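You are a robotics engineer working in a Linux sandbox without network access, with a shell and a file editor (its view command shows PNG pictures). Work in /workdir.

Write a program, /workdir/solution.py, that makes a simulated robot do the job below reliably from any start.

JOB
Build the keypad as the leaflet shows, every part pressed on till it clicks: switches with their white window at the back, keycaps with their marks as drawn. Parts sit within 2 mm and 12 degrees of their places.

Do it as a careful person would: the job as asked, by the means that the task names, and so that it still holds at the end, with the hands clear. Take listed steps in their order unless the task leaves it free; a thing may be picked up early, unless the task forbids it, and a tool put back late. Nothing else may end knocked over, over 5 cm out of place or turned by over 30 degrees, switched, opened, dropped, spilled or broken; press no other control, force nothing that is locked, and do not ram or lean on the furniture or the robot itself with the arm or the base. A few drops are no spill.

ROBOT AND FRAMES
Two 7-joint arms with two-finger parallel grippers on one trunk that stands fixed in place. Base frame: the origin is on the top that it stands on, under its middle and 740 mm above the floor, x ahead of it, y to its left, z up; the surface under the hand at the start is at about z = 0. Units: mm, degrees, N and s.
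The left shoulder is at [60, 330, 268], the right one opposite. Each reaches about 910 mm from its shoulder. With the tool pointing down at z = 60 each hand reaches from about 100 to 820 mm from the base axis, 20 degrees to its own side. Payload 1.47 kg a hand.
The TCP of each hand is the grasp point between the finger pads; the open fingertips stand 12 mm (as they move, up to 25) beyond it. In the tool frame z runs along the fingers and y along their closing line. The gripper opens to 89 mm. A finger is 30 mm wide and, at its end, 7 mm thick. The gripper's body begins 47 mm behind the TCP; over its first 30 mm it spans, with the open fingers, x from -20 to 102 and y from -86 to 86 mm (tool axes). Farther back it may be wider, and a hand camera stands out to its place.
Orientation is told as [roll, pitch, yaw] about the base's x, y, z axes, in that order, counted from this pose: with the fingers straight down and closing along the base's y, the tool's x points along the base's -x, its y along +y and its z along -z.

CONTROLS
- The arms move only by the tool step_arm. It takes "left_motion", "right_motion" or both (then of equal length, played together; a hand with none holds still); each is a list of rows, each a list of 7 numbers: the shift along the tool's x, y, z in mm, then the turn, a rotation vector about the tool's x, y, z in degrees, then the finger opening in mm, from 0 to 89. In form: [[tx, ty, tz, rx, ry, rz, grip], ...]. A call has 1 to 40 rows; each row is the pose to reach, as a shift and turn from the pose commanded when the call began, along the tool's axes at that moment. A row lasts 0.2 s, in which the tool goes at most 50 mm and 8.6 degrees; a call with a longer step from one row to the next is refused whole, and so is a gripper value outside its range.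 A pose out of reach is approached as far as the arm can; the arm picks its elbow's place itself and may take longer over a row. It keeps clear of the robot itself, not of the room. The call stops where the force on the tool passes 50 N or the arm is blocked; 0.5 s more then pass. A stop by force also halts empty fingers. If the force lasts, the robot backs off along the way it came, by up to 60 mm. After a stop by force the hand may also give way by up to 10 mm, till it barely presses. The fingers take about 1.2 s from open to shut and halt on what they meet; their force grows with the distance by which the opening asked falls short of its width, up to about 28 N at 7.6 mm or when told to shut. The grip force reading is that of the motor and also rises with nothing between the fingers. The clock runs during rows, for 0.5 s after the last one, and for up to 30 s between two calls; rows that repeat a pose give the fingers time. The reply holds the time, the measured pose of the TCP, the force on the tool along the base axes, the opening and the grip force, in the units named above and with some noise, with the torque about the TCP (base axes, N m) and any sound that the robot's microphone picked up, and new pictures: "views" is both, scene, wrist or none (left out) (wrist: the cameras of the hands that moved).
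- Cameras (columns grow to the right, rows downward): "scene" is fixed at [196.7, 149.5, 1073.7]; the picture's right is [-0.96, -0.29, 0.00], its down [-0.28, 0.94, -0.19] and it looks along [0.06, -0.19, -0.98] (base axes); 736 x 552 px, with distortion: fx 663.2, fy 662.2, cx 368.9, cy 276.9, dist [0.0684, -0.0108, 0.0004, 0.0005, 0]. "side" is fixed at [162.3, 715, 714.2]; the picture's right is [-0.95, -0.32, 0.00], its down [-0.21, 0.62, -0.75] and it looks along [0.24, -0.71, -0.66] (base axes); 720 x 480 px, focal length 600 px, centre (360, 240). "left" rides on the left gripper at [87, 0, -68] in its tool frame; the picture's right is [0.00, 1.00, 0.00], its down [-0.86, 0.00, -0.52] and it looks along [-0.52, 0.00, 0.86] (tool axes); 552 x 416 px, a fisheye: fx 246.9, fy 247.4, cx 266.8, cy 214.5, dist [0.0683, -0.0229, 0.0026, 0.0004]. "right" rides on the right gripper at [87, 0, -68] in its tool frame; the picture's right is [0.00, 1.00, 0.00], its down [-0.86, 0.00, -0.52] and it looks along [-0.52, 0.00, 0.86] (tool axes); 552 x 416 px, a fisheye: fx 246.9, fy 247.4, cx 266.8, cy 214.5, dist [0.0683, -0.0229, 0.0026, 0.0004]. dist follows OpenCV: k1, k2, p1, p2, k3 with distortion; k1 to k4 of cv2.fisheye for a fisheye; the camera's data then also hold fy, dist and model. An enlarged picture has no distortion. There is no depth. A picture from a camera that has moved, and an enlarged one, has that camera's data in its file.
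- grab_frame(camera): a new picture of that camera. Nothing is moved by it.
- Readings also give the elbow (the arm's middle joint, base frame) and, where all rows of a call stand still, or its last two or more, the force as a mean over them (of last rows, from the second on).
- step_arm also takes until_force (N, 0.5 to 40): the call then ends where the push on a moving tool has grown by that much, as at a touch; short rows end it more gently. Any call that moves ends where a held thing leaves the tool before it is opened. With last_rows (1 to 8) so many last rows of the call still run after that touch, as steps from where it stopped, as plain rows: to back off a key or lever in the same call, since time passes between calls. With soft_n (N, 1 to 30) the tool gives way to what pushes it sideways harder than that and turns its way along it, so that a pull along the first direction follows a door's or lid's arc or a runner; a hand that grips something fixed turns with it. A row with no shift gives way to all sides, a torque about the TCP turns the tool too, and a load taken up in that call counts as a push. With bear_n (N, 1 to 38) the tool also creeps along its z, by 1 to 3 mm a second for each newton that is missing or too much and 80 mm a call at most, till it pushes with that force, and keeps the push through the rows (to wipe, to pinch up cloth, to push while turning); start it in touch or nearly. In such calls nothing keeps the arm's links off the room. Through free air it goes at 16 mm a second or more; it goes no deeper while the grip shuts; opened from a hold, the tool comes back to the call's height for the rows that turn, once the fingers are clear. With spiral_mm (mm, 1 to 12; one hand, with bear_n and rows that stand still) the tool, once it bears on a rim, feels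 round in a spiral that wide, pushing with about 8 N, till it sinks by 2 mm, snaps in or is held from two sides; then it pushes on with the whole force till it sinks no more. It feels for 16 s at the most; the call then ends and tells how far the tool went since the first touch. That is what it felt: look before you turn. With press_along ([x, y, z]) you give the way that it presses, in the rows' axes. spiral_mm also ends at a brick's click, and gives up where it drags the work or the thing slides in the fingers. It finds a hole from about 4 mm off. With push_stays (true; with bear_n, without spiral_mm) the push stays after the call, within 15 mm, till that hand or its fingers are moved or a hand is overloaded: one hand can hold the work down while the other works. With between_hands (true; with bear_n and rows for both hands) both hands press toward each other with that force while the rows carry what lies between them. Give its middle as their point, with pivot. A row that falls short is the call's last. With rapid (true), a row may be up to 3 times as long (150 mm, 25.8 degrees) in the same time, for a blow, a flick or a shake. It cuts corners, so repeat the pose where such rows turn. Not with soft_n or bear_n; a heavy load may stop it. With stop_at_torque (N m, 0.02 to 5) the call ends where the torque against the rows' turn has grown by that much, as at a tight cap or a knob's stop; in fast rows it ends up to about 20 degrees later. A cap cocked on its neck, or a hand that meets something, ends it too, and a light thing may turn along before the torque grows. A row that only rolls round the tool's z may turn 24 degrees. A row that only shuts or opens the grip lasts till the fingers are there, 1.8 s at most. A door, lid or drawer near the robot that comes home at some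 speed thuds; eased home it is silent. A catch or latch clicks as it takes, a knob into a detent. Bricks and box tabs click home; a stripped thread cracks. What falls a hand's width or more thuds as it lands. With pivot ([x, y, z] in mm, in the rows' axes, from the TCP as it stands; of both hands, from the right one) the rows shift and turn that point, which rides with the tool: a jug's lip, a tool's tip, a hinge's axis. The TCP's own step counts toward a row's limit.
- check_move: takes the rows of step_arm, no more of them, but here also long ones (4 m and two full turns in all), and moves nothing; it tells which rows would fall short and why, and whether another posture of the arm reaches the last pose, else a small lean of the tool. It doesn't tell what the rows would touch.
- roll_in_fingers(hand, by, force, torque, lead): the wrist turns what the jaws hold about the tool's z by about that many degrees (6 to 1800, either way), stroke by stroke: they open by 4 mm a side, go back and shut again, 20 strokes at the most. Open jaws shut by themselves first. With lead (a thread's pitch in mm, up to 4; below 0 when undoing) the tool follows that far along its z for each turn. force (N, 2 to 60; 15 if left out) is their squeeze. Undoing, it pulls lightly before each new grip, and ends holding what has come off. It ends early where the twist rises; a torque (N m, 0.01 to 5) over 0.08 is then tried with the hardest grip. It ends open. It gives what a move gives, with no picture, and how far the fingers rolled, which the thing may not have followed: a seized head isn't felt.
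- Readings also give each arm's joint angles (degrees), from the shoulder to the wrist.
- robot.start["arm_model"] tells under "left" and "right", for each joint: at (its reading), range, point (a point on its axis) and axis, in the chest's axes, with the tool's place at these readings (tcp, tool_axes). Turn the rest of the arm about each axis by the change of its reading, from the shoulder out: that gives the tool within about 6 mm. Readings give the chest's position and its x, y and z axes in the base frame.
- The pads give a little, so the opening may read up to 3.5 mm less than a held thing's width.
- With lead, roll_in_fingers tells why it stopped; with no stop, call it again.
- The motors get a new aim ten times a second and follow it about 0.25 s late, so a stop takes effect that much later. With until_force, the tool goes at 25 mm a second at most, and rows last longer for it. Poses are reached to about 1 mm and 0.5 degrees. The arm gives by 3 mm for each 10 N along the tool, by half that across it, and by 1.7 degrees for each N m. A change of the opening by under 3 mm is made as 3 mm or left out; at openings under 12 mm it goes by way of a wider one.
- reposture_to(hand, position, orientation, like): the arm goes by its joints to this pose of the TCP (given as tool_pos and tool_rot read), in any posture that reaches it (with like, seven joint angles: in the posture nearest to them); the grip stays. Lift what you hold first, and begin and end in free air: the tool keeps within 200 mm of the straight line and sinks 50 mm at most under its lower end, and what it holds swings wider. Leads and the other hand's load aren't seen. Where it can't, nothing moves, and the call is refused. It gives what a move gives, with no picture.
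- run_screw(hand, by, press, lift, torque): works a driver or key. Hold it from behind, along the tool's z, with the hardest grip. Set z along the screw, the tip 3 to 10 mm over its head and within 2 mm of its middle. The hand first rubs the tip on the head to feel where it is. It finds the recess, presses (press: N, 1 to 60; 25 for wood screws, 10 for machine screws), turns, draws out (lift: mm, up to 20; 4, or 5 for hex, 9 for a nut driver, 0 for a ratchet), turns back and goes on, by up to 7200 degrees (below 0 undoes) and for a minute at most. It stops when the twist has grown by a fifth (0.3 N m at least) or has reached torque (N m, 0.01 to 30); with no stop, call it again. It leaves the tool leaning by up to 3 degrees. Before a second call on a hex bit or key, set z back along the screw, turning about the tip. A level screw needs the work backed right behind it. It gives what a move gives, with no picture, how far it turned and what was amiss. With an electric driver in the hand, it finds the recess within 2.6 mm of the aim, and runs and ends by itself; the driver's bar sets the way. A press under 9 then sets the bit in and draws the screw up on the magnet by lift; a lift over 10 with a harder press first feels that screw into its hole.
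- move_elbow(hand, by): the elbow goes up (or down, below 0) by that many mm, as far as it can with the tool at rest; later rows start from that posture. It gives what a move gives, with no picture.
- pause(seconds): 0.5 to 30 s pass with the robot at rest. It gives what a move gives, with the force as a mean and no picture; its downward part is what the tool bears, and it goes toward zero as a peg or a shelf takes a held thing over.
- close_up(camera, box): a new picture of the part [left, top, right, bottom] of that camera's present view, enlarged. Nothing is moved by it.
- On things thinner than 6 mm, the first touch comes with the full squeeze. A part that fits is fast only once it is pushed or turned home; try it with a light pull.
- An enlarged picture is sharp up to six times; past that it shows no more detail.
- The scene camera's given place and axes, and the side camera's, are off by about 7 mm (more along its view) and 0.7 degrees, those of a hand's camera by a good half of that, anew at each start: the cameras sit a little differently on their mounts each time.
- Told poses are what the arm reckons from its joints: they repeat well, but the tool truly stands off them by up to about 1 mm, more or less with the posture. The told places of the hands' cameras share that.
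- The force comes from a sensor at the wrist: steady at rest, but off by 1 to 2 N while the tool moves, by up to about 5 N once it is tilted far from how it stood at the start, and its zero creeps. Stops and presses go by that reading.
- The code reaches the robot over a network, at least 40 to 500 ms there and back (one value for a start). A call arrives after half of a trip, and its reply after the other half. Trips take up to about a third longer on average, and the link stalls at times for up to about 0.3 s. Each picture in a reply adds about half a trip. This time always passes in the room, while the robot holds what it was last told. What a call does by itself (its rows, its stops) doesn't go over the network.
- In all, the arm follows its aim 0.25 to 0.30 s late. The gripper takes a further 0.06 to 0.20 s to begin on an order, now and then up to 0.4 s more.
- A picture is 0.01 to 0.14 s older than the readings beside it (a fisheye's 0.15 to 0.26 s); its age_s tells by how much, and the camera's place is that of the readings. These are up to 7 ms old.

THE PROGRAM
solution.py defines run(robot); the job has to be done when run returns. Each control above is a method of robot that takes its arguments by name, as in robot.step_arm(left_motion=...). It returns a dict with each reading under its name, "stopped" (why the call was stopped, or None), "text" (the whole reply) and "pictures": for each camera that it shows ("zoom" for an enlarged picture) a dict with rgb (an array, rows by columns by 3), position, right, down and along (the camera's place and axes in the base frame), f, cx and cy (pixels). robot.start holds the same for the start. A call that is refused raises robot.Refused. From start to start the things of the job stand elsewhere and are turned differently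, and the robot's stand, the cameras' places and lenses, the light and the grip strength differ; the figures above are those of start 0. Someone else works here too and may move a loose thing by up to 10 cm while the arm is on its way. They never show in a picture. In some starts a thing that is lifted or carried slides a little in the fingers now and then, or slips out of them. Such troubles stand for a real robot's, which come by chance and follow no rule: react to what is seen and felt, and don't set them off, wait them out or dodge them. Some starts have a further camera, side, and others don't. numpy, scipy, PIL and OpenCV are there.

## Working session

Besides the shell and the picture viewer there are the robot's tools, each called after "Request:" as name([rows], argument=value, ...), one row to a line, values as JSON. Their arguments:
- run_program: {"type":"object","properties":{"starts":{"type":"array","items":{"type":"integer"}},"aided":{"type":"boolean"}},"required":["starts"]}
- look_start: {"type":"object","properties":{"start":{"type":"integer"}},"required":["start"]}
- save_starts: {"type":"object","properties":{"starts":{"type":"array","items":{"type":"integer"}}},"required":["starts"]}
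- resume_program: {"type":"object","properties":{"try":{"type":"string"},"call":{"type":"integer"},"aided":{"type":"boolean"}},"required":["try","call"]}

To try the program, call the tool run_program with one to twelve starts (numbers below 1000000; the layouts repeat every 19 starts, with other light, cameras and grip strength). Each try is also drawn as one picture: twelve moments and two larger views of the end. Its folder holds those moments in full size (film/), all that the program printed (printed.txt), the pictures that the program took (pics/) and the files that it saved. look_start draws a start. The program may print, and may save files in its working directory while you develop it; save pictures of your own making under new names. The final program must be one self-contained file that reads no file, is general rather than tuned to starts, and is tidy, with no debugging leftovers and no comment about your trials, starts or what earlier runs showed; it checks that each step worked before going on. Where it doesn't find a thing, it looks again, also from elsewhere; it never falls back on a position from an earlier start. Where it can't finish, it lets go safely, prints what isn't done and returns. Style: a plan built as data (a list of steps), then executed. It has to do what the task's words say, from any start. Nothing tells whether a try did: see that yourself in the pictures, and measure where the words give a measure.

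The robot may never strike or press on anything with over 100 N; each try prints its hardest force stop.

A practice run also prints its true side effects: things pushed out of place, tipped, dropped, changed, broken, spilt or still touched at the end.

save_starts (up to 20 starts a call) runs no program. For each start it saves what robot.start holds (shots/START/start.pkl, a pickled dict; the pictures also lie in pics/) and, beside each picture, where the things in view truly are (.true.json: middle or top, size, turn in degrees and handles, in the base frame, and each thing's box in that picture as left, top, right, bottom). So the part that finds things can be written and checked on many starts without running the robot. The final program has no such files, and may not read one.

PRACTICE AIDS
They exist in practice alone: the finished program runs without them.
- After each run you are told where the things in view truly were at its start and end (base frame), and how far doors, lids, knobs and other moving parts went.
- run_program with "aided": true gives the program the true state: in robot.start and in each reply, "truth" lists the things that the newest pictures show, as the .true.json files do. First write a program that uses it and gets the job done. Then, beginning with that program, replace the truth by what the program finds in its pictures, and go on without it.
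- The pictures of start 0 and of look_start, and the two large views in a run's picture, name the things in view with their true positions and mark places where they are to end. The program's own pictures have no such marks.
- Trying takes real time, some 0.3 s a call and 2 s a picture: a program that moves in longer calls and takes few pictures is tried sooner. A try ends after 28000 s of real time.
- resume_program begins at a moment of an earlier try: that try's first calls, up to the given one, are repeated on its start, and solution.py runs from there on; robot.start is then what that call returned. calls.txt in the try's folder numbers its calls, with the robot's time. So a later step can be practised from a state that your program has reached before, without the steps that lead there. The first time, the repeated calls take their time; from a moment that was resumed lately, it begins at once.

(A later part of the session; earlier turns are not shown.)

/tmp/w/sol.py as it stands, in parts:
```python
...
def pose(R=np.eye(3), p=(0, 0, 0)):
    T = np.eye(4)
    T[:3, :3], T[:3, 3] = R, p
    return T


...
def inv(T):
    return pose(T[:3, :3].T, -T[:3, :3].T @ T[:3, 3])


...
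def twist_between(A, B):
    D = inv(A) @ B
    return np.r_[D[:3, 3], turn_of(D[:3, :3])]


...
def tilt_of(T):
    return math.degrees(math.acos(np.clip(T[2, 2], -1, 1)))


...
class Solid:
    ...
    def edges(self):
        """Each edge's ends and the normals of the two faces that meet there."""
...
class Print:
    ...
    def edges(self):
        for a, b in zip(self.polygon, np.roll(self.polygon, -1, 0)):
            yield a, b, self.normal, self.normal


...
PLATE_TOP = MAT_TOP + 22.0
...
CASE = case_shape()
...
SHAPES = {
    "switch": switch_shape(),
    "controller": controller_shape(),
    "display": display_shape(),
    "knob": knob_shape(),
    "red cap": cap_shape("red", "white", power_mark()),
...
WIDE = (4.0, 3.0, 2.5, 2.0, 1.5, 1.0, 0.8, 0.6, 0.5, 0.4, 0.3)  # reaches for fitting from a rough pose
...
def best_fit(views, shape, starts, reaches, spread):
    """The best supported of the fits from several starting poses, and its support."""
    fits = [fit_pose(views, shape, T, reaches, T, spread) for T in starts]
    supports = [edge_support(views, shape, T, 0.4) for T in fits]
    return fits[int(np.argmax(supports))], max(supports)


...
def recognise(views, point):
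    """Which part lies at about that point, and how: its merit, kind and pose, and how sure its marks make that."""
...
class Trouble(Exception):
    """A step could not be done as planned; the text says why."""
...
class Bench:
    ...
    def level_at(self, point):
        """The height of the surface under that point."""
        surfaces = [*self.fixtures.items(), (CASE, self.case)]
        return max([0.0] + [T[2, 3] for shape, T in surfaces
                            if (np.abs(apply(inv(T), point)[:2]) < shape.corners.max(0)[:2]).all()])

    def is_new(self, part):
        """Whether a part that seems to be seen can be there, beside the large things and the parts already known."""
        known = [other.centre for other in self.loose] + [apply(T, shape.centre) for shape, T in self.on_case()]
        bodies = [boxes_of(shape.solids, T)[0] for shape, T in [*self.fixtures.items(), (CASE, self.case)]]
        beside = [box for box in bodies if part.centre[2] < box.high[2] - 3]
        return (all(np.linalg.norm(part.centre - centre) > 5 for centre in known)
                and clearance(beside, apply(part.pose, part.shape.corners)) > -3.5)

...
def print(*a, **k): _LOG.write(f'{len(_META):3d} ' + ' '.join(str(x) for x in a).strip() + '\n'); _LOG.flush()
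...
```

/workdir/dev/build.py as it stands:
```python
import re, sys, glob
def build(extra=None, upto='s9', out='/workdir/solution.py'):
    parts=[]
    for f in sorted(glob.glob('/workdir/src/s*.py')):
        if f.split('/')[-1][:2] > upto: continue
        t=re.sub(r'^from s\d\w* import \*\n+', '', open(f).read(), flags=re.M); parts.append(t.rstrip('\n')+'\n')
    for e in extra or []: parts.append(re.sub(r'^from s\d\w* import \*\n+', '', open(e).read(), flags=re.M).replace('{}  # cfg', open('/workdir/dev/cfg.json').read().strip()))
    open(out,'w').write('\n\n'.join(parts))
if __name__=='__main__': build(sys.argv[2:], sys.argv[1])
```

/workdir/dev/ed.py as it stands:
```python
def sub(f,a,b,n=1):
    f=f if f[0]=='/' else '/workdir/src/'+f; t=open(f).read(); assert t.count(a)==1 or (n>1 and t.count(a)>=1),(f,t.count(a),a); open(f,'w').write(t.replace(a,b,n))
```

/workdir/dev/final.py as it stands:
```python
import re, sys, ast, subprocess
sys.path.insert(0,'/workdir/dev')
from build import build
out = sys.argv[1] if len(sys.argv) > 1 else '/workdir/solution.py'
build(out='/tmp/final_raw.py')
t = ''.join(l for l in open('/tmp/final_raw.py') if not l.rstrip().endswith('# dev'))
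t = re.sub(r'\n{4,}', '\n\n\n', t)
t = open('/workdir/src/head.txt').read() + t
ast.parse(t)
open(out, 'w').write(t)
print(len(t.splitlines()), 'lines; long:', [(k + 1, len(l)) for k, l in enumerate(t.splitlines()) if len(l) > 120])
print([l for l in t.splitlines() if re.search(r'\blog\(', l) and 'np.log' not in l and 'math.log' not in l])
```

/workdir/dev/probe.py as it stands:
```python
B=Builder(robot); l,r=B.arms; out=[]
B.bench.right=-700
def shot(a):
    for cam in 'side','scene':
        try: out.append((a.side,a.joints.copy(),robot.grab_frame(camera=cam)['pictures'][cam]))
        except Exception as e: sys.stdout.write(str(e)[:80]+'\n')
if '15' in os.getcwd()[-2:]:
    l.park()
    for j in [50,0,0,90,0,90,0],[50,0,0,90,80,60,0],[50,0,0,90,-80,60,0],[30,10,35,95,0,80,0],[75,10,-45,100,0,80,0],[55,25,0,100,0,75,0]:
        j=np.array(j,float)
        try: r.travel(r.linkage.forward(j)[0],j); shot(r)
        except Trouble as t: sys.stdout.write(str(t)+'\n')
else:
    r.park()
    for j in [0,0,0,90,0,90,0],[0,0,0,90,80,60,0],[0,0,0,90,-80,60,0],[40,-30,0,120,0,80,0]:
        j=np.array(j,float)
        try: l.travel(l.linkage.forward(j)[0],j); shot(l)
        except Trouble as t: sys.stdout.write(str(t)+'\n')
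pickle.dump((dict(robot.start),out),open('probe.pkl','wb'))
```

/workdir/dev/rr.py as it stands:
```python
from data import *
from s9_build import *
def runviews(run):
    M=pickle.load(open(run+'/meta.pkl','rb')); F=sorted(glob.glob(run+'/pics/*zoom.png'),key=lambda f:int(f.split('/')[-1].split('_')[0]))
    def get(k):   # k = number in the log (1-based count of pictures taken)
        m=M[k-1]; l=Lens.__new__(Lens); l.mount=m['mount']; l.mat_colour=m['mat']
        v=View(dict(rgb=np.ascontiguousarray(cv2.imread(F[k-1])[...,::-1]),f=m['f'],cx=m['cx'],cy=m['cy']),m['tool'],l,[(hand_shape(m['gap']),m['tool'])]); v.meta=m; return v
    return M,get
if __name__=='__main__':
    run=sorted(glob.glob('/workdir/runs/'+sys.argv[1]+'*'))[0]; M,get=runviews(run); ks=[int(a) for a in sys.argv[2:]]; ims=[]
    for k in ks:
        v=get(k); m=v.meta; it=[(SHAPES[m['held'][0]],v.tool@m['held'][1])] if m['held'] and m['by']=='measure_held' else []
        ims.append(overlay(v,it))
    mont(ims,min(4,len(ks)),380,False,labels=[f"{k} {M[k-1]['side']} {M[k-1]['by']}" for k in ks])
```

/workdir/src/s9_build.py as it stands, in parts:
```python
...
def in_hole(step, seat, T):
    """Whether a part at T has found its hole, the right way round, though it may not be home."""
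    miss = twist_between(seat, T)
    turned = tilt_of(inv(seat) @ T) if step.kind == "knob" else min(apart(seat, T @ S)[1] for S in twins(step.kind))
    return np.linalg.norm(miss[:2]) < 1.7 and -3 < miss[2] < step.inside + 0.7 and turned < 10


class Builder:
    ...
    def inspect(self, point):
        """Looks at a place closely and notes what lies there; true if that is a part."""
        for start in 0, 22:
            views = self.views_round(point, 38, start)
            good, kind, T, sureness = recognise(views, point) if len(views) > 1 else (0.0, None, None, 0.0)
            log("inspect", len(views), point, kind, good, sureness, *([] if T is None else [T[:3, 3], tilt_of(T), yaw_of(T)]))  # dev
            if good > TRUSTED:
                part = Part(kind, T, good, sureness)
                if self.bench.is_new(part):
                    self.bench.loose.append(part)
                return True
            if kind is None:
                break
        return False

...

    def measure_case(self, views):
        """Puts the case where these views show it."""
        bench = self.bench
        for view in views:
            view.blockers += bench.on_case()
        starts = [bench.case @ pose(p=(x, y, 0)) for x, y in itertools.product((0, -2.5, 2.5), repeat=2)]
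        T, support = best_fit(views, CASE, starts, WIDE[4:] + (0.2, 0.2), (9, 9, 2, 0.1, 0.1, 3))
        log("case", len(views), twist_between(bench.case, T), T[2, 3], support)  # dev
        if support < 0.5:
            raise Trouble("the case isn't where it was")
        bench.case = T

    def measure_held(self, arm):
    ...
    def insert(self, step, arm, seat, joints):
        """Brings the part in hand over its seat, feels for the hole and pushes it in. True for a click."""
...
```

```bash
cd /workdir; cat src/s4_view.py; sed -n 150,313p src/s5_find.py; cat src/head.txt
```

```text
from s2_shape import *

# ----------------------------------------------------------------------------------------------
# Pictures, and fitting a shape's edges to them
# ----------------------------------------------------------------------------------------------


# Each colour as seen against the mat: the logs of red/green, blue/green and brightness, and its
# spread in saturation, hue and brightness.
COLOURS = {
    "mat": (0.0, -0.01, 0.0, 0.045, 0.025, 0.18), "table": (-0.37, 0.02, -0.42, 0.05, 0.045, 0.25),
    "cloth": (0.44, -0.49, -0.55, 0.15, 0.06, 0.35), "white": (-0.06, 0.13, 0.35, 0.07, 0.04, 0.27),
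    "pale": (-0.03, 0.07, 0.0, 0.09, 0.04, 0.4), "steel": (-0.07, 0.18, 0.05, 0.08, 0.04, 0.4),
    "grey": (-0.05, 0.12, -0.28, 0.07, 0.035, 0.3), "black": (-0.03, 0.12, -0.95, 0.1, 0.05, 0.35),
    "red": (0.9, -0.01, -0.5, 0.24, 0.09, 0.35), "blue": (-0.44, 0.66, -0.3, 0.15, 0.06, 0.35),
    "green": (-0.8, -0.4, -0.53, 0.14, 0.1, 0.35), "yellow": (0.1, -1.2, -0.08, 0.27, 0.06, 0.35),
    "gold": (0.17, -0.62, -0.36, 0.18, 0.05, 0.4), "purple": (0.27, 0.72, -0.27, 0.26, 0.08, 0.3),
}
HUES = list(COLOURS)


def tones(image):
    image = image + 0.07
    return np.log(np.stack([image[..., 0] / image[..., 1], image[..., 2] / image[..., 1], image.mean(-1)], -1))


def likeness(image):
    """How like each of the colours a balanced picture's pixels are; the likeliest gets 1."""
    table = np.array(list(COLOURS.values()), np.float32)
    outward = unit(table[:, :2] - np.float32([-0.1, 0.27]))
    u, v, w = np.moveaxis(tones(image)[..., None, :] - table[:, :3], -1, 0)
    far = (((u * outward[:, 0] + v * outward[:, 1]) / table[:, 3]) ** 2
           + ((v * outward[:, 0] - u * outward[:, 1]) / table[:, 4]) ** 2 + (w / table[:, 5]) ** 2)
    likely = (1 + far / 5) ** -4 / table[:, 3:].prod(1)
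    return np.sqrt(likely / likely.max(-1, keepdims=True))


class View:
    """An enlarged picture of a hand's camera. The lens tells where that camera sits on the tool."""

    def __init__(self, picture, tool, lens, blockers=()):
        self.rgb, self.f = picture["rgb"], picture["f"]
        self.middle = np.array([picture["cx"], picture["cy"]]) - 0.5
        self.tool, self.lens = tool, lens
        self.blockers = list(blockers)  # (shape, pose) of what may stand in the way
        self.floor = 0.12 * np.percentile(self.rgb[::4, ::4], 90) + 4
        self.blurred = {}

    @property
    def camera(self):
        return self.tool @ self.lens.mount

    def pixels(self, points):
        q = apply(inv(self.camera), points)
        return q[..., :2] / np.maximum(q[..., 2:], 1.0) * self.f + self.middle

    def rays(self, pixels):
        flat = (np.asarray(pixels, float) - self.middle) / self.f
        return np.concatenate([flat, np.ones_like(flat[..., :1])], -1) @ self.camera[:3, :3].T

    def on_level(self, pixels, z):
        """Where the rays through these pixels meet the level z."""
        rays, eye = self.rays(pixels), self.camera[:3, 3]
        return eye + rays * ((z - eye[2]) / np.minimum(rays[..., 2:], -1e-3))

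    def inside(self, pixels, margin=0):
        size = np.array(self.rgb.shape[1::-1]) - 1
        return ((pixels >= margin) & (pixels <= size - margin)).all(-1)

    def clear(self, points):
        """Which of these points no blocker hides."""
        free = np.ones(len(points), bool)
        for shape, T in self.blockers:
            back = inv(T)
            free &= ~shape.hides(apply(back, points), apply(back, self.camera[:3, 3]))
        return free

    def light(self):
        """The colour that the mat has, or would have, in this picture."""
        u, v, w = tones(self.smoothed(1.5)[0][::6, ::6] / self.lens.mat_colour).reshape(-1, 3).T
        levels = np.r_[w[(np.hypot(u, v) < 0.06) & (w > -0.7)], w[np.hypot(u + 0.38, v - 0.02) < 0.1] + 0.42]
        return np.float32(self.lens.mat_colour * (math.exp(np.median(levels)) if len(levels) > 300 else 1.0))

    def smoothed(self, blur):
        """The picture blurred by about that many pixels."""
        blur = round(max(1.0, blur) * 2) / 2
        if blur not in self.blurred:
            self.blurred[blur] = cv2.GaussianBlur(self.rgb.astype(np.float32), (0, 0), blur)
        return self.blurred[blur], blur


def sample(image, pixels):
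    pixels = pixels.astype(np.float32)
    return cv2.remap(image, pixels[..., 0], pixels[..., 1], cv2.INTER_LINEAR, borderMode=cv2.BORDER_REPLICATE)


def edges_showing(view, shape, T):
    index = shape.edges_seen_from(apply(inv(T), view.camera[:3, 3]))
    index = index[view.inside(view.pixels(apply(T, shape.points[index])), 6)]
    return index[view.clear(apply(T, shape.points[index]))]


def match_edges(view, shape, T, index, reach):
    """Looks for an edge of the picture within about reach mm of each edge sample.

    Gives, in the camera's frame, the normal of the plane through each edge found, its strength
    from 0 to 1 and how far off the sample it lies (mm)."""
    if not len(index):
        return np.zeros((0, 3)), np.zeros(0), np.zeros(0)
    local = inv(view.camera) @ T
    q, along = apply(local, shape.points[index]), shape.along[index] @ local[:3, :3].T
    flat = q[:, :2] / q[:, 2:]
    tangent = unit(along[:, :2] - flat * along[:, 2:])
    normal = np.c_[tangent[:, 1], -tangent[:, 0]]
    scale = view.f / np.median(q[:, 2])
    image, blur = view.smoothed(max(0.12, reach / 5) * scale)
    step = 0.7 * blur
    count = math.ceil(max(2.2 * reach * scale / step, 2)) + 2
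    offsets = np.arange(-count, count + 1) * step
    line = (flat * view.f + view.middle)[:, None] + offsets[:, None] * normal[:, None]
    aside = 1.5 * blur * tangent[:, None]
    profile = (sample(image, line - aside) + sample(image, line) + sample(image, line + aside)) / 3
    change = profile[:, 2:] - profile[:, :-2]
    slope = np.sqrt((change ** 2).mean(2))
    slope[change.sum(2) * shape.sign[index, None] < 0] = 0
    left, mid, right = slope[:, :-2], slope[:, 1:-1], slope[:, 2:]
    contrast = mid / (profile[:, 2:-2].mean(2) + view.floor)
    strength = np.where((mid >= left) & (mid > right), contrast ** 2 / (contrast ** 2 + 0.035 ** 2), 0)
    offsets = offsets[2:-2]
    best = (strength * contrast ** 0.3 * np.exp(-0.5 * (offsets / (reach * scale)) ** 2)).argmax(1)
    pick = np.arange(len(index)), best
    bend = np.minimum(left[pick] - 2 * mid[pick] + right[pick], -1e-9)
    found = offsets[best] + step * np.clip(0.5 * (left[pick] - right[pick]) / bend, -0.5, 0.5)
    planes = unit(np.c_[normal, -(flat * normal).sum(1) - found / view.f])
    return planes, strength[pick], (planes * q).sum(1)


def edge_equations(view, shape, T, index, reach):
    """Weighted misfits of the edges, and how they change with a twist of the thing and of the camera."""
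    planes, strength, off = match_edges(view, shape, T, index, reach)
    weight = np.sqrt(strength * shape.length[index]) / (1 + (off / (0.8 * reach)) ** 2)
    local = inv(view.camera) @ T
    points, own = shape.points[index], planes @ local[:3, :3]
    by_thing = np.c_[own, np.radians(np.cross(points, own))]
    by_camera = -np.c_[planes, np.radians(np.cross(apply(local, points), planes))]
    return weight * off, weight[:, None] * by_thing, weight[:, None] * by_camera


def fit_pose(views, shape, T, reaches=(1.2, 0.9, 0.6, 0.4, 0.3, 0.2, 0.2), prior=None, spread=None):
    """Moves the shape until its edges lie on those of the views.

    With a prior, each of the six coordinates is also drawn toward it, as firmly as spread says."""
    for k, reach in enumerate(reaches):
        if k % 3 == 0:
            showing = [edges_showing(view, shape, T) for view in views]
        normal, pull = np.diag([0.5, 0.5, 0.5, 0.01, 0.01, 0.01]), np.zeros(6)
        for view, index in zip(views, showing):
            off, by_thing, _ = edge_equations(view, shape, T, index, reach)
            normal, pull = normal + by_thing.T @ by_thing, pull - by_thing.T @ off
        if prior is not None:
            firmness = (0.4 / np.asarray(spread, float)) ** 2
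            normal, pull = normal + np.diag(firmness), pull + firmness * twist_between(T, prior)
        T = twisted(T, np.linalg.solve(normal, pull))
    return T


def edge_support(views, shape, T, reach=0.3):
    """The share of the shape's visible edge length that the views bear out."""
    found = expected = 0.0
    for view in views:
        index = edges_showing(view, shape, T)
        _, strength, off = match_edges(view, shape, T, index, reach)
        found += (shape.length[index] * strength * np.exp(-0.5 * (off / reach) ** 2)).sum()
        expected += shape.length[index].sum()
    return found / (expected + 10)
        edges = shape.edges_seen_from(side * 1e4)
        edges = spread_over(edges, shape.length[edges], 48)
        spots, facing = shape.spots_seen_from(side * 1e4, 3)
        spots = spread_over(spots, facing, 40)
        rows.append((shape.points[edges] - shape.centre, shape.along[edges], shape.spots[0][spots] - shape.centre,
                     [HUES.index(colour) for colour in shape.spots[2][spots]], facing.sum()))
    return [np.array(column) for column in zip(*rows)]


class Stage:
    """What a view shows round a point, seen squarely: maps of 8 edge directions and of all colours."""

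    def __init__(self, view, point):
        self.axes = frames(view.camera[:3, 3] - point, view.camera[:3, 0])
        grid = np.moveaxis(np.mgrid[-2 * STAGE:2 * STAGE + 1, -2 * STAGE:2 * STAGE + 1], 0, -1) * CELL / 2
        pixels = view.pixels(point + grid @ self.axes[:, 1:].T)
        image = sample(view.smoothed(0.3 * np.linalg.norm(pixels[1, 0] - pixels[0, 0]) / CELL * 2)[0], pixels)
        field, twice = edge_field(image, view.floor, 0.035), np.arange(8) * math.pi / 4
        edges = np.maximum(field @ np.float32([np.cos(twice), np.sin(twice)]), 0) ** 2
        edges = cv2.GaussianBlur(cv2.dilate(edges, np.ones((3, 3))), (0, 0), 1.2)
        self.colours = likeness(image / view.light)
        self.near = np.linalg.norm(grid, axis=-1) < 18
        maps = np.dstack([edges, cv2.blur(self.colours, (3, 3))]) * view.inside(pixels)[..., None]
        self.maps = np.moveaxis(np.uint8(255 * maps[::2, ::2]), -1, 0)

    def area_of(self, colour):
        return (self.colours[self.near, HUES.index(colour)] > 0.6).sum() * (CELL / 2) ** 2

    def scores(self, kind, attitudes):
        """For each attitude, how well the part fits at each shift across the view."""
        edges, along, spots, colours, area = aspects(kind)
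        own = np.swapaxes(attitudes, 1, 2) @ self.axes
        side, flat = (own[:, :, 0] @ SIDES.T).argmax(1), own[:, :, 1:]
        tangent = along[side] @ flat
        direction = np.rint(np.arctan2(tangent[..., 1], -tangent[..., 0]) * -8 / math.pi).astype(int) % 8
        windows = np.lib.stride_tricks.sliding_window_view(self.maps, (2 * SLACK + 1,) * 2, (1, 2))
        means = []
        for points, layers in (edges[side], -direction % 8), (spots[side], 8 + colours[side]):
            at = np.clip(np.rint(points @ flat / CELL).astype(int) + STAGE - SLACK, 0, 2 * (STAGE - SLACK))
            total = np.zeros((len(attitudes), 2 * SLACK + 1, 2 * SLACK + 1), np.uint16)
            for k in range(points.shape[1]):
                total += windows[layers[:, k], at[:, k, 0], at[:, k, 1]]
            means.append(total / np.float32(255 * points.shape[1]))
        return means[0] + (means[1] - 0.3) * np.float32(area[side] / area.max())[:, None, None] ** 0.5


def likely_kinds(stages, kinds):
    """Those of the kinds whose main colour shows."""
    return [kind for kind in kinds if np.mean([stage.area_of(KEY_COLOUR[kind]) for stage in stages]) > 45]


def rough_poses(stages, point, kind, count):
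    """The best few poses of a part near that point, with their scores."""
    scores = [stage.scores(kind, ATTITUDES) for stage in stages]
    good = np.argsort(-sum(s.max((1, 2)) for s in scores))[:500]
    shifts = np.mgrid[-7:8, -7:8, -7:8].reshape(3, -1).T * 1.4
    total = 0.0
    for stage, score in zip(stages, scores):
        at = np.rint(shifts @ stage.axes[:, 1:] / CELL).astype(int) + SLACK
        rows, columns = np.clip(at + 1, 0, 2 * SLACK + 2).T
        total = total + np.pad(score[good], ((0, 0), (1, 1), (1, 1)))[:, rows, columns]
    found, shape = [], SHAPES[kind]
    for k in np.argsort(-total.max(1)):
        R = ATTITUDES[good[k]]
        T = pose(R, point + shifts[total[k].argmax()] - R @ shape.centre)
        if all(min(apart(T @ S, other)[1] for S in symmetries(kind)) > 22 for _, other in found):
            found.append((total[k].max() / len(stages), T))
            if len(found) == count:
                break
    return found


def symmetries(kind):
    """Turns that leave a part's body as it is, though not its marks."""
    step = {"knob": 15, "controller": 180, "display": 180}.get(kind, 90)
    return [pose(turn(Z, angle)) for angle in range(0, 360, step)]


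def twins(kind):
    """Turns that leave a part as it is, marks and all."""
    return symmetries(kind)[::{"knob": 3, "blue cap": 2}.get(kind, 4)]


def colour_support(views, shape, T):
    """How much of the shape's visible surface has the colour that it should have."""
    found = expected = 0.0
    for view in views:
        index, facing = shape.spots_seen_from(apply(inv(T), view.camera[:3, 3]))
        points = apply(T, shape.spots[0][index])
        facing = facing * view.inside(view.pixels(points)) * view.clear(points)
        like = likeness(sample(view.smoothed(1.5)[0], view.pixels(points)[None])[0] / view.light)
        found += facing @ like[np.arange(len(index)), [HUES.index(colour) for colour in shape.spots[2][index]]]
        expected += facing.sum()
    return found / (expected + 5)


def merit(views, kind, T):
    return 0.7 * edge_support(views, SHAPES[kind], T) + 0.3 * colour_support(views, SHAPES[kind], T)


def polished(views, kind, T, rounds=2):
    """The best fit near that pose, also trying from a little way off, with its merit."""
    shape = SHAPES[kind]
    middle = pose(p=shape.centre)
    best = max(((merit(views, kind, T), T) for T in (T, fit_pose(views, shape, T, FINE))), key=lambda fit: fit[0])
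    for _ in range(rounds):
        before, T = best
        for nudge in np.vstack([np.diag([2, 2, 2, 9, 9, 6]), -np.diag([2, 2, 2, 9, 9, 6])]):
            tried = fit_pose(views, shape, twisted(T @ middle, nudge) @ inv(middle), FINE)
            if apart(tried, best[1])[0] + apart(tried, best[1])[1] / 5 > 0.4:
                best = max(best, (merit(views, kind, tried), tried), key=lambda fit: fit[0])
        if best[0] < before + 0.01:
            break
    return best


def right_way_round(views, kind, T):
    """Of the poses that the body allows, the one in which the marks fit best, and by how much."""
    unlike = symmetries(kind)[:len(symmetries(kind)) // len(twins(kind))]
    unlike = [pose(), pose(turn(X, 180), 2 * SHAPES[kind].centre)] if kind == "knob" else unlike
    choices = [fit_pose(views, SHAPES[kind], T @ S, FINE[3:]) for S in unlike]
    merits = np.array([merit(views, kind, T) + 0.02 * T[2, 2] for T in choices])
    return choices[merits.argmax()], np.diff(np.sort(merits))[-1]


def turned_to_marks(views, part, T):
    """T, turned if these views show the part's marks more surely than it was known; and the sureness then."""
    other, sureness = right_way_round(views, part.kind, T)
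    if sureness < max(part.sureness, 0.015) or part.kind == "knob":
        return T, part.sureness
    return min((T @ S for S in symmetries(part.kind)), key=lambda choice: apart(choice, other)[1]), sureness


def reconciled(views, shape, T):
    """The views, each shifted by the little that the arm's reckoning is off, so that all show the shape at T."""
    views = [copy.copy(view) for view in views]
    for view in views:
        alone = fit_pose([view], shape, T, FINE, T, (1, 1, 1, 0.05, 0.05, 0.05))
        view.tool = shifted(view.tool, T[:3, 3] - alone[:3, 3])
    return views


def recognise(views, point):
    """Which part lies at about that point, and how: its merit, kind and pose, and how sure its marks make that."""
    best = 0.0, None, None, 0.0
    for _ in range(2):
        stages = [Stage(view, point) for view in views]
        rough = [(score, kind, T) for kind in likely_kinds(stages, SHAPES)
                 for score, T in rough_poses(stages, point, kind, 6)]
        rough = sorted(rough, key=lambda fit: -fit[0])[:9]
        fits = [(kind, fit_pose(views, SHAPES[kind], T, (1.5, 1.2, 0.9, 0.7, 0.5, 0.3))) for _, kind, T in rough]
        fits = [(kind, right_way_round(views, kind, T)[0])
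                for kind, T in sorted(fits, key=lambda fit: -merit(views, *fit))[:3]]
        if not fits:
            break
        kind, T = max(fits, key=lambda fit: merit(views, *fit))
        T = polished(views, kind, T)[1]
        agreeing = reconciled(views, SHAPES[kind], T)
        T, sureness = right_way_round(agreeing, kind, polished(agreeing, kind, T, 1)[1])
        best = max(best, (merit(agreeing, kind, T), kind, T, sureness), key=lambda fit: fit[0])
        point, before = apply(T, SHAPES[kind].centre), point
        if np.abs(point - before).max() < 7:
            break
    return best
"""Builds the keypad of the leaflet with two arms.

The hands' cameras survey the bench and are calibrated on the case. Each part is recognised by fitting a model of
its edges and colours to several views, however it lies. PLAN lists the parts and their places in the leaflet's
order. For each step a part is picked up, turned over between the hands or set down and taken anew if need be,
measured in the fingers, felt into its seat and pressed on till it clicks; a picture then checks that it is home.
After any trouble the bench is surveyed again before the step is retried.
"""
```

```bash
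cd /workdir; for r in runs/03[3-9]* runs/04*; do grep -H -E "inspect [23] .* (switch|cap|knob|display|controller) 0\.[6-9].* \[[-0-9. ]+ (2[89]|3[0-9]|4[0-9])\.[0-9]*\]" $r/log.txt 2>/dev/null; done | cut -c1-170 | head -70
```

```text
runs/037_start1/log.txt: 92 inspect 3 [222.08  -8.63  37.74] switch 0.8 0.05 [222.7   -7.82  38.15] 98.73 -32.7
runs/037_start10/log.txt:125 inspect 3 [312.   -13.5   33.85] switch 0.83 0.08 [317.75 -10.44  29.95] 0.21 -89.91
runs/037_start10/log.txt:145 inspect 3 [337.5  -18.    35.08] switch 0.79 0.04 [343.2   -9.25  37.64] 74.21 -86.45
runs/037_start10/log.txt:194 inspect 3 [379.5  -58.5   33.65] controller 0.76 0.16 [378.76 -61.04  37.84] 1.36 -80.25
runs/037_start10/log.txt:236 inspect 3 [ 366.   -100.5    34.58] blue cap 0.94 0.0 [364.36 -99.88  30.08] 0.18 152.41
runs/037_start10/log.txt:260 inspect 3 [340.5   -3.    34.65] yellow cap 0.88 0.09 [345.4   -0.78  35.01] 33.83 -89.7
runs/037_start10/log.txt:292 inspect 3 [310.5 -55.5  33.9] green cap 0.85 0.0 [313.19 -64.43  40.51] 108.52 -153.04
runs/037_start10/log.txt:326 inspect 3 [342.   -67.5   34.85] knob 0.82 0.19 [338.99 -66.    37.97] 85.04 164.68
runs/037_start10/log.txt:356 inspect 3 [384.   -52.5   33.99] knob 0.88 0.14 [382.03 -55.35  30.01] 0.13 109.46
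runs/037_start3/log.txt:137 inspect 3 [324.  -79.5  34.4] switch 0.77 0.04 [327.86 -82.55  37.36] 98.9 -42.67
runs/037_start37/log.txt:258 inspect 3 [330.   112.5   34.24] yellow cap 0.89 0.12 [332.5  117.02  30.55] 3.77 176.28
runs/037_start37/log.txt:298 inspect 3 [288.   112.5   34.94] knob 0.91 0.17 [295.69 107.11  29.73] 0.2 78.46
runs/037_start4/log.txt: 89 inspect 3 [385.5  63.   34.5] switch 0.77 0.05 [385.46  57.65  34.25] 97.55 -166.51
runs/037_start4/log.txt:178 inspect 3 [379.5    9.    34.48] switch 0.83 0.07 [375.9    9.22  38.06] 0.17 -173.96
runs/037_start4/log.txt:292 inspect 3 [357.    18.    34.14] blue cap 0.88 0.0 [355.72  25.3   40.59] 179.61 25.4
runs/037_start4/log.txt:343 inspect 3 [433.68  -2.43  35.33] grey cap 0.84 0.11 [433.51  -2.64  30.26] 0.31 -150.56
runs/037_start4/log.txt:373 inspect 3 [433.6   -2.38  35.4 ] grey cap 0.86 0.11 [434.04  -2.47  29.75] 0.28 -150.35
runs/037_start4/log.txt:432 inspect 3 [433.92  -3.63  36.68] grey cap 0.86 0.11 [433.58  -2.74  30.32] 0.33 -150.34
runs/037_start4/log.txt:466 inspect 3 [433.58  -2.45  35.59] grey cap 0.84 0.1 [433.78  -2.61  30.32] 0.34 -150.58
runs/037_start4/log.txt:500 inspect 3 [433.89  -2.73  35.96] grey cap 0.86 0.1 [433.59  -2.64  30.47] 0.22 -150.33
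runs/037_start4/log.txt:527 inspect 3 [433.82  -3.49  36.43] grey cap 0.84 0.1 [433.81  -2.46  30.43] 0.27 -150.58
runs/038_start103/log.txt: 92 inspect 3 [346.5  -73.5   33.58] switch 0.83 0.06 [352.82 -81.03  34.43] 40.7 96.14
runs/039_start4/log.txt:136 inspect 3 [442.98  -4.14  35.3 ] white cap 0.76 0.11 [437.57  -3.55  30.44] 0.85 176.42
runs/039_start5/log.txt:212 inspect 3 [326.95  58.22  35.7 ] white cap 0.79 0.1 [326.95  58.36  30.09] 0.27 69.23
runs/040_start124/log.txt:147 inspect 3 [390.   -12.    34.63] display 0.89 0.29 [389.54 -14.09  34.73] 30.36 -91.32
runs/041_start16/log.txt:164 inspect 3 [ 381.   -114.     34.69] switch 0.79 0.08 [ 380.13 -114.48   29.81] 0.11 44.6
runs/041_start16/log.txt:180 inspect 3 [ 375.   -129.     35.49] switch 0.83 0.11 [ 367.47 -131.54   29.39] 0.23 40.65
runs/041_start16/log.txt:223 inspect 3 [ 364.5  -142.5    37.77] switch 0.79 0.08 [ 357.56 -143.59   35.44] 2.69 37.8
runs/041_start16/log.txt:241 inspect 3 [ 367.5  -138.     37.81] switch 0.78 0.08 [ 360.1  -143.28   35.81] 2.78 38.75
runs/041_start16/log.txt:369 inspect 3 [ 332.03 -128.44   41.76] red cap 0.91 0.13 [ 331.77 -128.33   36.72] 0.61 44.77
```

```bash
cd /workdir/dev; cat > t_seat.py <<'E'
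from rr import *
for run,k in [('041_start16',164),('041_start16',180),('041_start16',223),('041_start16',241),('041_start16',369),('037_start10',125),('037_start10',194),('037_start10',236),('037_start10',356),('037_start4',178),('037_start4',343),('038_start103',92),('040_start124',147),('039_start5',212)]:
    M,get=runviews('/workdir/runs/'+run); views=[get(j) for j in (k-2,k-1,k)]; case=M[k-1]['case']
    good,kind,T,s=recognise(views,M[k-1]['point'])
    for v in views: v.blockers.append((SHAPES[kind],T))
    starts = [case @ pose(p=(x, y, 0)) for x, y in itertools.product((0, -2.5, 2.5), repeat=2)]
    C, support = best_fit(views, CASE, starts, WIDE[4:] + (0.2, 0.2), (9, 9, 2, 0.1, 0.1, 3))
    print(run,k,kind,round(good,2),'support',round(support,2),'dcase',twist_between(case,C).round(1),'before',(inv(case)@T)[:3,3].round(1),'after',(inv(C)@T)[:3,3].round(1),round(tilt_of(T)),flush=True)
E
timeout 400 python t_seat.py; grep -n "KEY_PLACES =\|SHAFT_PLACES =" ../src/*.py
```

```text
041_start16 164 switch 0.74 support 0.58 dcase [ 1.3 -0.1  0.2 -0.  -0.   0.4] before [-30.3 -41.2   0.3] after [-31.9 -40.8   0.2] 0
041_start16 180 switch 0.81 support 0.59 dcase [ 1.4 -1.1 -1.5  0.1  0.   0.5] before [-30.2 -42.1  -1.1] after [-32.  -40.7   0.4] 0
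041_start16 223 switch 0.75 support 0.56 dcase [ 0.3 -0.7  1.8 -0.   0.   0. ] before [-31.5 -41.7   2.4] after [-31.8 -41.    0.6] 3
041_start16 241 switch 0.74 support 0.58 dcase [ 0.8  0.   1.3 -0.1  0.   0.2] before [-30.9 -41.1   2.1] after [-31.8 -41.    0.8] 3
041_start16 369 red cap 0.91 support 0.58 dcase [-0.1 -0.7 -0.   0.1  0.1  0.4] before [-50.9   0.8   7.7] after [-50.8   1.9   7.7] 1
037_start10 125 switch 0.81 support 0.67 dcase [ 0.6 -0.3  0.4 -0.   0.  -0.1] before [-31.3 -41.2   1.1] after [-31.9 -41.    0.7] 0
037_start10 194 controller 0.76 support 0.71 dcase [ 0.8 -0.4  0.4  0.   0.  -0.6] before [19.2 18.5  9.2] after [18.2 19.1  8.8] 1
037_start10 236 blue cap 0.94 support 0.65 dcase [ 0.3  0.9 -0.1  0.1  0.  -0. ] before [57.8  5.   0.4] after [57.5  4.2  0.5] 0
037_start10 356 knob 0.85 support 0.51 dcase [ 0.3  0.8  0.4  0.  -0.   0.4] before [13.2 23.   0.9] after [13.  22.1  0.5] 0
037_start4 178 switch 0.83 support 0.74 dcase [ 0.6  0.5  0.2  0.1 -0.2 -0. ] before [2.6 5.9 8.6] after [2.1 5.4 8.4] 0
037_start4 343 grey cap 0.79 support 0.52 dcase [-0.1  0.3 -0.   0.   0.   0.2] before [-53.9  23.5   0.2] after [-53.8  23.4   0.2] 0
038_start103 92 switch 0.83 support 0.83 dcase [-0.2  0.2  1.   0.   0.   0.4] before [-51.    1.4   5.6] after [-50.8   1.5   4.6] 41
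040_start124 147 display 0.89 support 0.68 dcase [-0.   0.3  0.5  0.1  0.1 -0.3] before [-27.3  30.7   5.2] after [-27.5  30.3   4.6] 30
039_start5 212 white cap 0.78 support 0.51 dcase [-0.2  0.4 -0.2 -0.  -0.  -0.1] before [-39.6  25.1   0.4] after [-39.5  24.6   0.6] 0
../src/s3_models.py:9:KEY_PLACES = [(-32 + 19.05 * column, y) for y in (2.0, -40.9) for column in (-1, 0, 1)]
../src/s3_models.py:10:SHAFT_PLACES = [(24.0, -34.0), (54.0, -34.0)]
```

```bash
cd /workdir; cp -r src bak/src_ctx10a; cat > /tmp/e.py <<'E'
import sys; sys.path.insert(0,'/workdir/dev')
from ed import sub
f='/workdir/src/s9_build.py'
sub(f,'''                if self.bench.is_new(part):
                    self.bench.loose.append(part)
                return True
''','''                if self.bench.level_at(part.centre) > PLATE_TOP - 3:  # the same views tell whether it sits in a seat
                    for view in views:
                        view.blockers[1:] = [(part.shape, T)]
                    self.shows_case(views, 0.4)
                if self.bench.is_new(part):
                    self.bench.loose.append(part)
                return True
''')
sub(f,'''    def measure_case(self, views):
        """Puts the case where these views show it."""
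''','''    def shows_case(self, views, least):
        """Puts the case where these views show it; false if they bear out less than that share of its edges."""
''')
sub(f,'''        if support < 0.5:
            raise Trouble("the case isn't where it was")
        bench.case = T
''','''        if support >= least:
            bench.case = T
        return support >= least

    def measure_case(self, views):
        if not self.shows_case(views, 0.5):
            raise Trouble("the case isn't where it was")
''')
sub(f,'np.linalg.norm(miss[:2]) < 1.7 and','np.linalg.norm(miss[:2]) < 2.2 and')
E
python /tmp/e.py; sed -n 80,140p dev/hook.py; cat runs/041_start16/calls.txt | sed -n 650,660p
```

```text
_init = Builder.__init__
def _init2(self, robot):
    _init(self, robot)
    if _CFG.get('only'): self.todo = [PLAN[k] for k in _CFG['only']]
    if _CFG.get('resume'):
        S = pickle.load(open(f"/workdir/runs/{_CFG['resume'][0]}/states.pkl", 'rb'))[1][_CFG['resume'][1]]; _restore(self, S); _CALLS[0] = S['call']
        if S['at'] != 'take_stock': self.take_stock = lambda: self.__dict__.pop('take_stock')
Builder.__init__ = _init2
def run(robot):
    _dog(_CFG.get('dog', 4200))
    if _CFG.get('probe'): return exec(open('/workdir/dev/probe.py').read(), dict(globals(), robot=robot))
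    start = pickle.load(open(f"/workdir/runs/{_CFG['resume'][0]}/states.pkl", 'rb'))[0] if _CFG.get('resume') else dict(robot.start)
    try: _run(_Robot(robot, start))
    except _Enough: print('Enough built')
    except BaseException: _LOG.write(traceback.format_exc()); raise
    finally:
        pickle.dump(_META, open('meta.pkl', 'wb')); pickle.dump((start, _STATES), open('states.pkl', 'wb')); _LOG.close()
        L = open('log.txt').readlines()
        for l in [l for l in L if 'Trouble' in l][:4] + [l for l in L if re.search('Not done|built|Error', l)][:1]: sys.stdout.write(l[:90].rstrip() + '\n')
650 957.6 s step_arm
651 958.9 s step_arm
652 960.1 s step_arm
653 961.3 s step_arm
654 962.5 s step_arm
655 963.5 s step_arm
656 965.1 s step_arm
657 967.4 s reposture_to
658 968.4 s step_arm
659 968.5 s close_up
660 970.2 s reposture_to
```

```bash
cd /workdir; echo '{"resume":["041_start16",15],"steps":2}' > dev/cfg.json; python dev/build.py s9 dev/hook.py
```

```text
(no output)
```

Request:
resume_program(try="041_start16", call=655)

```text
start 16: the program ran to its end; ended at 1338 s after 269 calls; force stops 0; side effects: none; picture: runs/042_start16/film.png
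truly, at the start (base frame, mm): keypad case middle [374.0, -63.0, 26.0], turned 44.0 degrees; key switch middle [186.0, 243.0, 9.0], turned -11.0 degrees; key switch middle [285.0, 165.0, 19.0], turned 0.0 degrees; key switch middle [244.0, 127.0, 17.0], turned -153.0 degrees; key switch middle [357.0, 276.0, 17.0], turned -5.0 degrees; key switch middle [397.0, 165.0, 16.0], turned 29.0 degrees; key switch middle [385.0, 105.0, 17.0], turned -89.0 degrees; red keycap middle [340.0, -245.0, 13.0], turned -90.0 degrees; white keycap middle [239.0, -183.0, 13.0], turned 101.0 degrees; blue keycap middle [335.0, -322.0, 13.0], turned -60.0 degrees; yellow keycap middle [189.0, -300.0, 5.0], turned 32.0 degrees; grey keycap middle [340.0, -190.0, 13.0], turned -90.0 degrees; green keycap middle [250.0, -267.0, 13.0], turned 95.0 degrees; knurled knob middle [469.0, -199.0, 16.0], turned 7.0 degrees; knurled knob middle [500.0, -309.0, 16.0], turned -23.0 degrees; controller module middle [468.0, 251.0, 14.0], turned -165.0 degrees
truly, at the end (base frame, mm): keypad case middle [375.0, -63.0, 26.0], turned 45.0 degrees; key switch middle [381.0, -115.0, 31.0], turned 44.0 degrees; key switch middle [365.0, -71.0, 31.0], turned 45.0 degrees; key switch middle [351.0, -84.0, 31.0], turned 45.0 degrees; key switch middle [337.0, -97.0, 31.0], turned 44.0 degrees; key switch middle [395.0, -101.0, 31.0], turned 44.0 degrees; key switch middle [368.0, -128.0, 31.0], turned 45.0 degrees; red keycap middle [341.0, -245.0, 13.0], turned -90.0 degrees; white keycap middle [240.0, -183.0, 13.0], turned 101.0 degrees; blue keycap middle [336.0, -322.0, 13.0], turned -60.0 degrees; yellow keycap middle [189.0, -300.0, 5.0], turned 32.0 degrees; grey keycap middle [341.0, -190.0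, 13.0], turned -90.0 degrees; green keycap middle [251.0, -267.0, 13.0], turned 95.0 degrees; knurled knob middle [470.0, -199.0, 16.0], turned 7.0 degrees; knurled knob middle [501.0, -309.0, 16.0], turned -23.0 degrees; controller module middle [469.0, 251.0, 14.0], turned -165.0 degrees
 42 Enough built
```

```bash
cd /workdir; W=170 dev/lg 042_start16 'inspect|case|pressed|seated|Trouble|step|pick' 0 60; echo '{}' > dev/cfg.json; python dev/final.py; sed -n 1,40p solution.py; grep -n -i -E "log\(|debug|# dev|trial|start [0-9]|TEST" solution.py | head; cp solution.py bak/final_v1.py; cp -r src bak/src_ctx10b
```

```text
 13 inspect 3 [390. -144. 13.] grey cap 0.72 0.0 [375.16 -135.71 14.57] 146.17 134.99
 13 case 3 [1.32 -0.1 -0.45 0.07 -0.03 0.45] 29.44 0.66
 16 inspect 3 [382.5 -112.5 34.89] switch 0.78 0.08 [380.09 -114.91 29.8] 0.01 44.53
 16 case 3 [-0.1 -0.31 0.23 0.04 0.05 -0.1] 29.67 0.73
 16 ==== step switch (-32.0, -40.9, 0.0)
 16 pressed False 2.5 [-4.07 -1.49 32.61]
 18 case 1 [0.22 -0.24 -0.19 -0.05 0.01 -0.06] 29.49 0.67
 18 seated [0.11 0.09 0.41 0.01 0.28 -0.05] 0.79
 18 pressed False 1.9 [-3.87 -1.74 32.59]
 20 case 1 [0.14 -0.11 0.1 -0.05 0.02 0.02] 29.58 0.67
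 20 seated [0.14 0.1 0.36 0.14 0.27 -0.01] 0.79
 20 pressed False 2.4 [-4.35 -1.96 32.35]
 22 case 1 [0.49 -0.05 0. -0.05 0.01 0.08] 29.59 0.65
 22 seated [0.08 0.04 0.26 0.14 0.29 -0.12] 0.79
 22 ==== step switch (-12.95, -40.9, 0.0)
 22 STATE 1 pick_one call 789 t [1141.6]
 22 pick right switch [522.67 -85.29 7.12] 32.4 33.17 14.38 [-0. -15.01 -4.01] [0. 0.5 -0.87]
 28 inspect 3 [269.02 19.37 15.86] switch 0.77 0.04 [269.6 28.04 14.98] 99.02 -0.05
 28 STATE 2 pick_one call 829 t [1199.6]
 28 pick right switch [269.6 29.18 14.8] 99.02 10.25 13.6 [0. 5.98 -15.] [0. 1. -0.]
 36 case 1 [-0.56 0.49 -0.21 0.13 0.03 -0.36] 29.38 0.84
 38 case 2 [0. -0.04 -0.01 0.09 -0.02 0.] 29.37 0.84
 38 pressed True 1.1 [-2.12 3.44 9.94]
 40 case 1 [-0.09 0.17 0.19 -0.05 0. 0.16] 29.56 0.82
 40 seated [0.3 0.15 1.02 0.05 0.27 -0.45] 0.81
 40 pressed False 2.3 [-2.52 4. 16.18]
 42 case 1 [-0.03 -0.01 -0.53 -0.06 -0. -0.19] 29.03 0.82
 42 seated [0.08 -0.17 0.55 0.12 -0.03 -0.38] 0.81
2303 lines; long: []
[]
"""Builds the keypad of the leaflet with two arms.

The hands' cameras survey the bench and are calibrated on the case. Each part is recognised by fitting a model of
its edges and colours to several views, however it lies. PLAN lists the parts and their places in the leaflet's
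order. For each step a part is picked up, turned over between the hands or set down and taken anew if need be,
measured in the fingers, felt into its seat and pressed on till it clicks; a picture then checks that it is home.
After any trouble the bench is surveyed again before the step is retried.
"""
import copy
import functools
import itertools
import math
import re
from dataclasses import dataclass

import cv2
import numpy as np
from scipy import ndimage, optimize
from scipy.spatial.transform import Rotation

# ----------------------------------------------------------------------------------------------
# Poses: 4 x 4 matrices, in mm
# ----------------------------------------------------------------------------------------------

X, Y, Z = np.eye(3)
DOWN = np.diag([-1.0, 1.0, -1.0])  # the tool's axes at roll, pitch and yaw 0
HALF_TURN = np.diag([-1.0, -1.0, 1.0, 1.0])  # about z


def unit(v):
    return v / (np.linalg.norm(v, axis=-1, keepdims=True) + 1e-12)


def turn(axis, degrees=1.0):
    """Rotation matrix of the rotation vector axis * degrees."""
    return cv2.Rodrigues(np.radians(degrees) * np.asarray(axis, float))[0]


def turns(axis, degrees):
    """Rotation matrices for many angles about one axis."""
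219:            inside = [cv2.pointPolygonTest(rim, p, False) > 0 for p in points[:, :2].tolist()]
389:    return np.log(np.stack([image[..., 0] / image[..., 1], image[..., 2] / image[..., 1], image.mean(-1)], -1))
1578:                cost = 2.5 * math.log(1 + 70 / hold) + 0.02 * abs(asides[k]) + LAST_RESORT * shallow[k]
```

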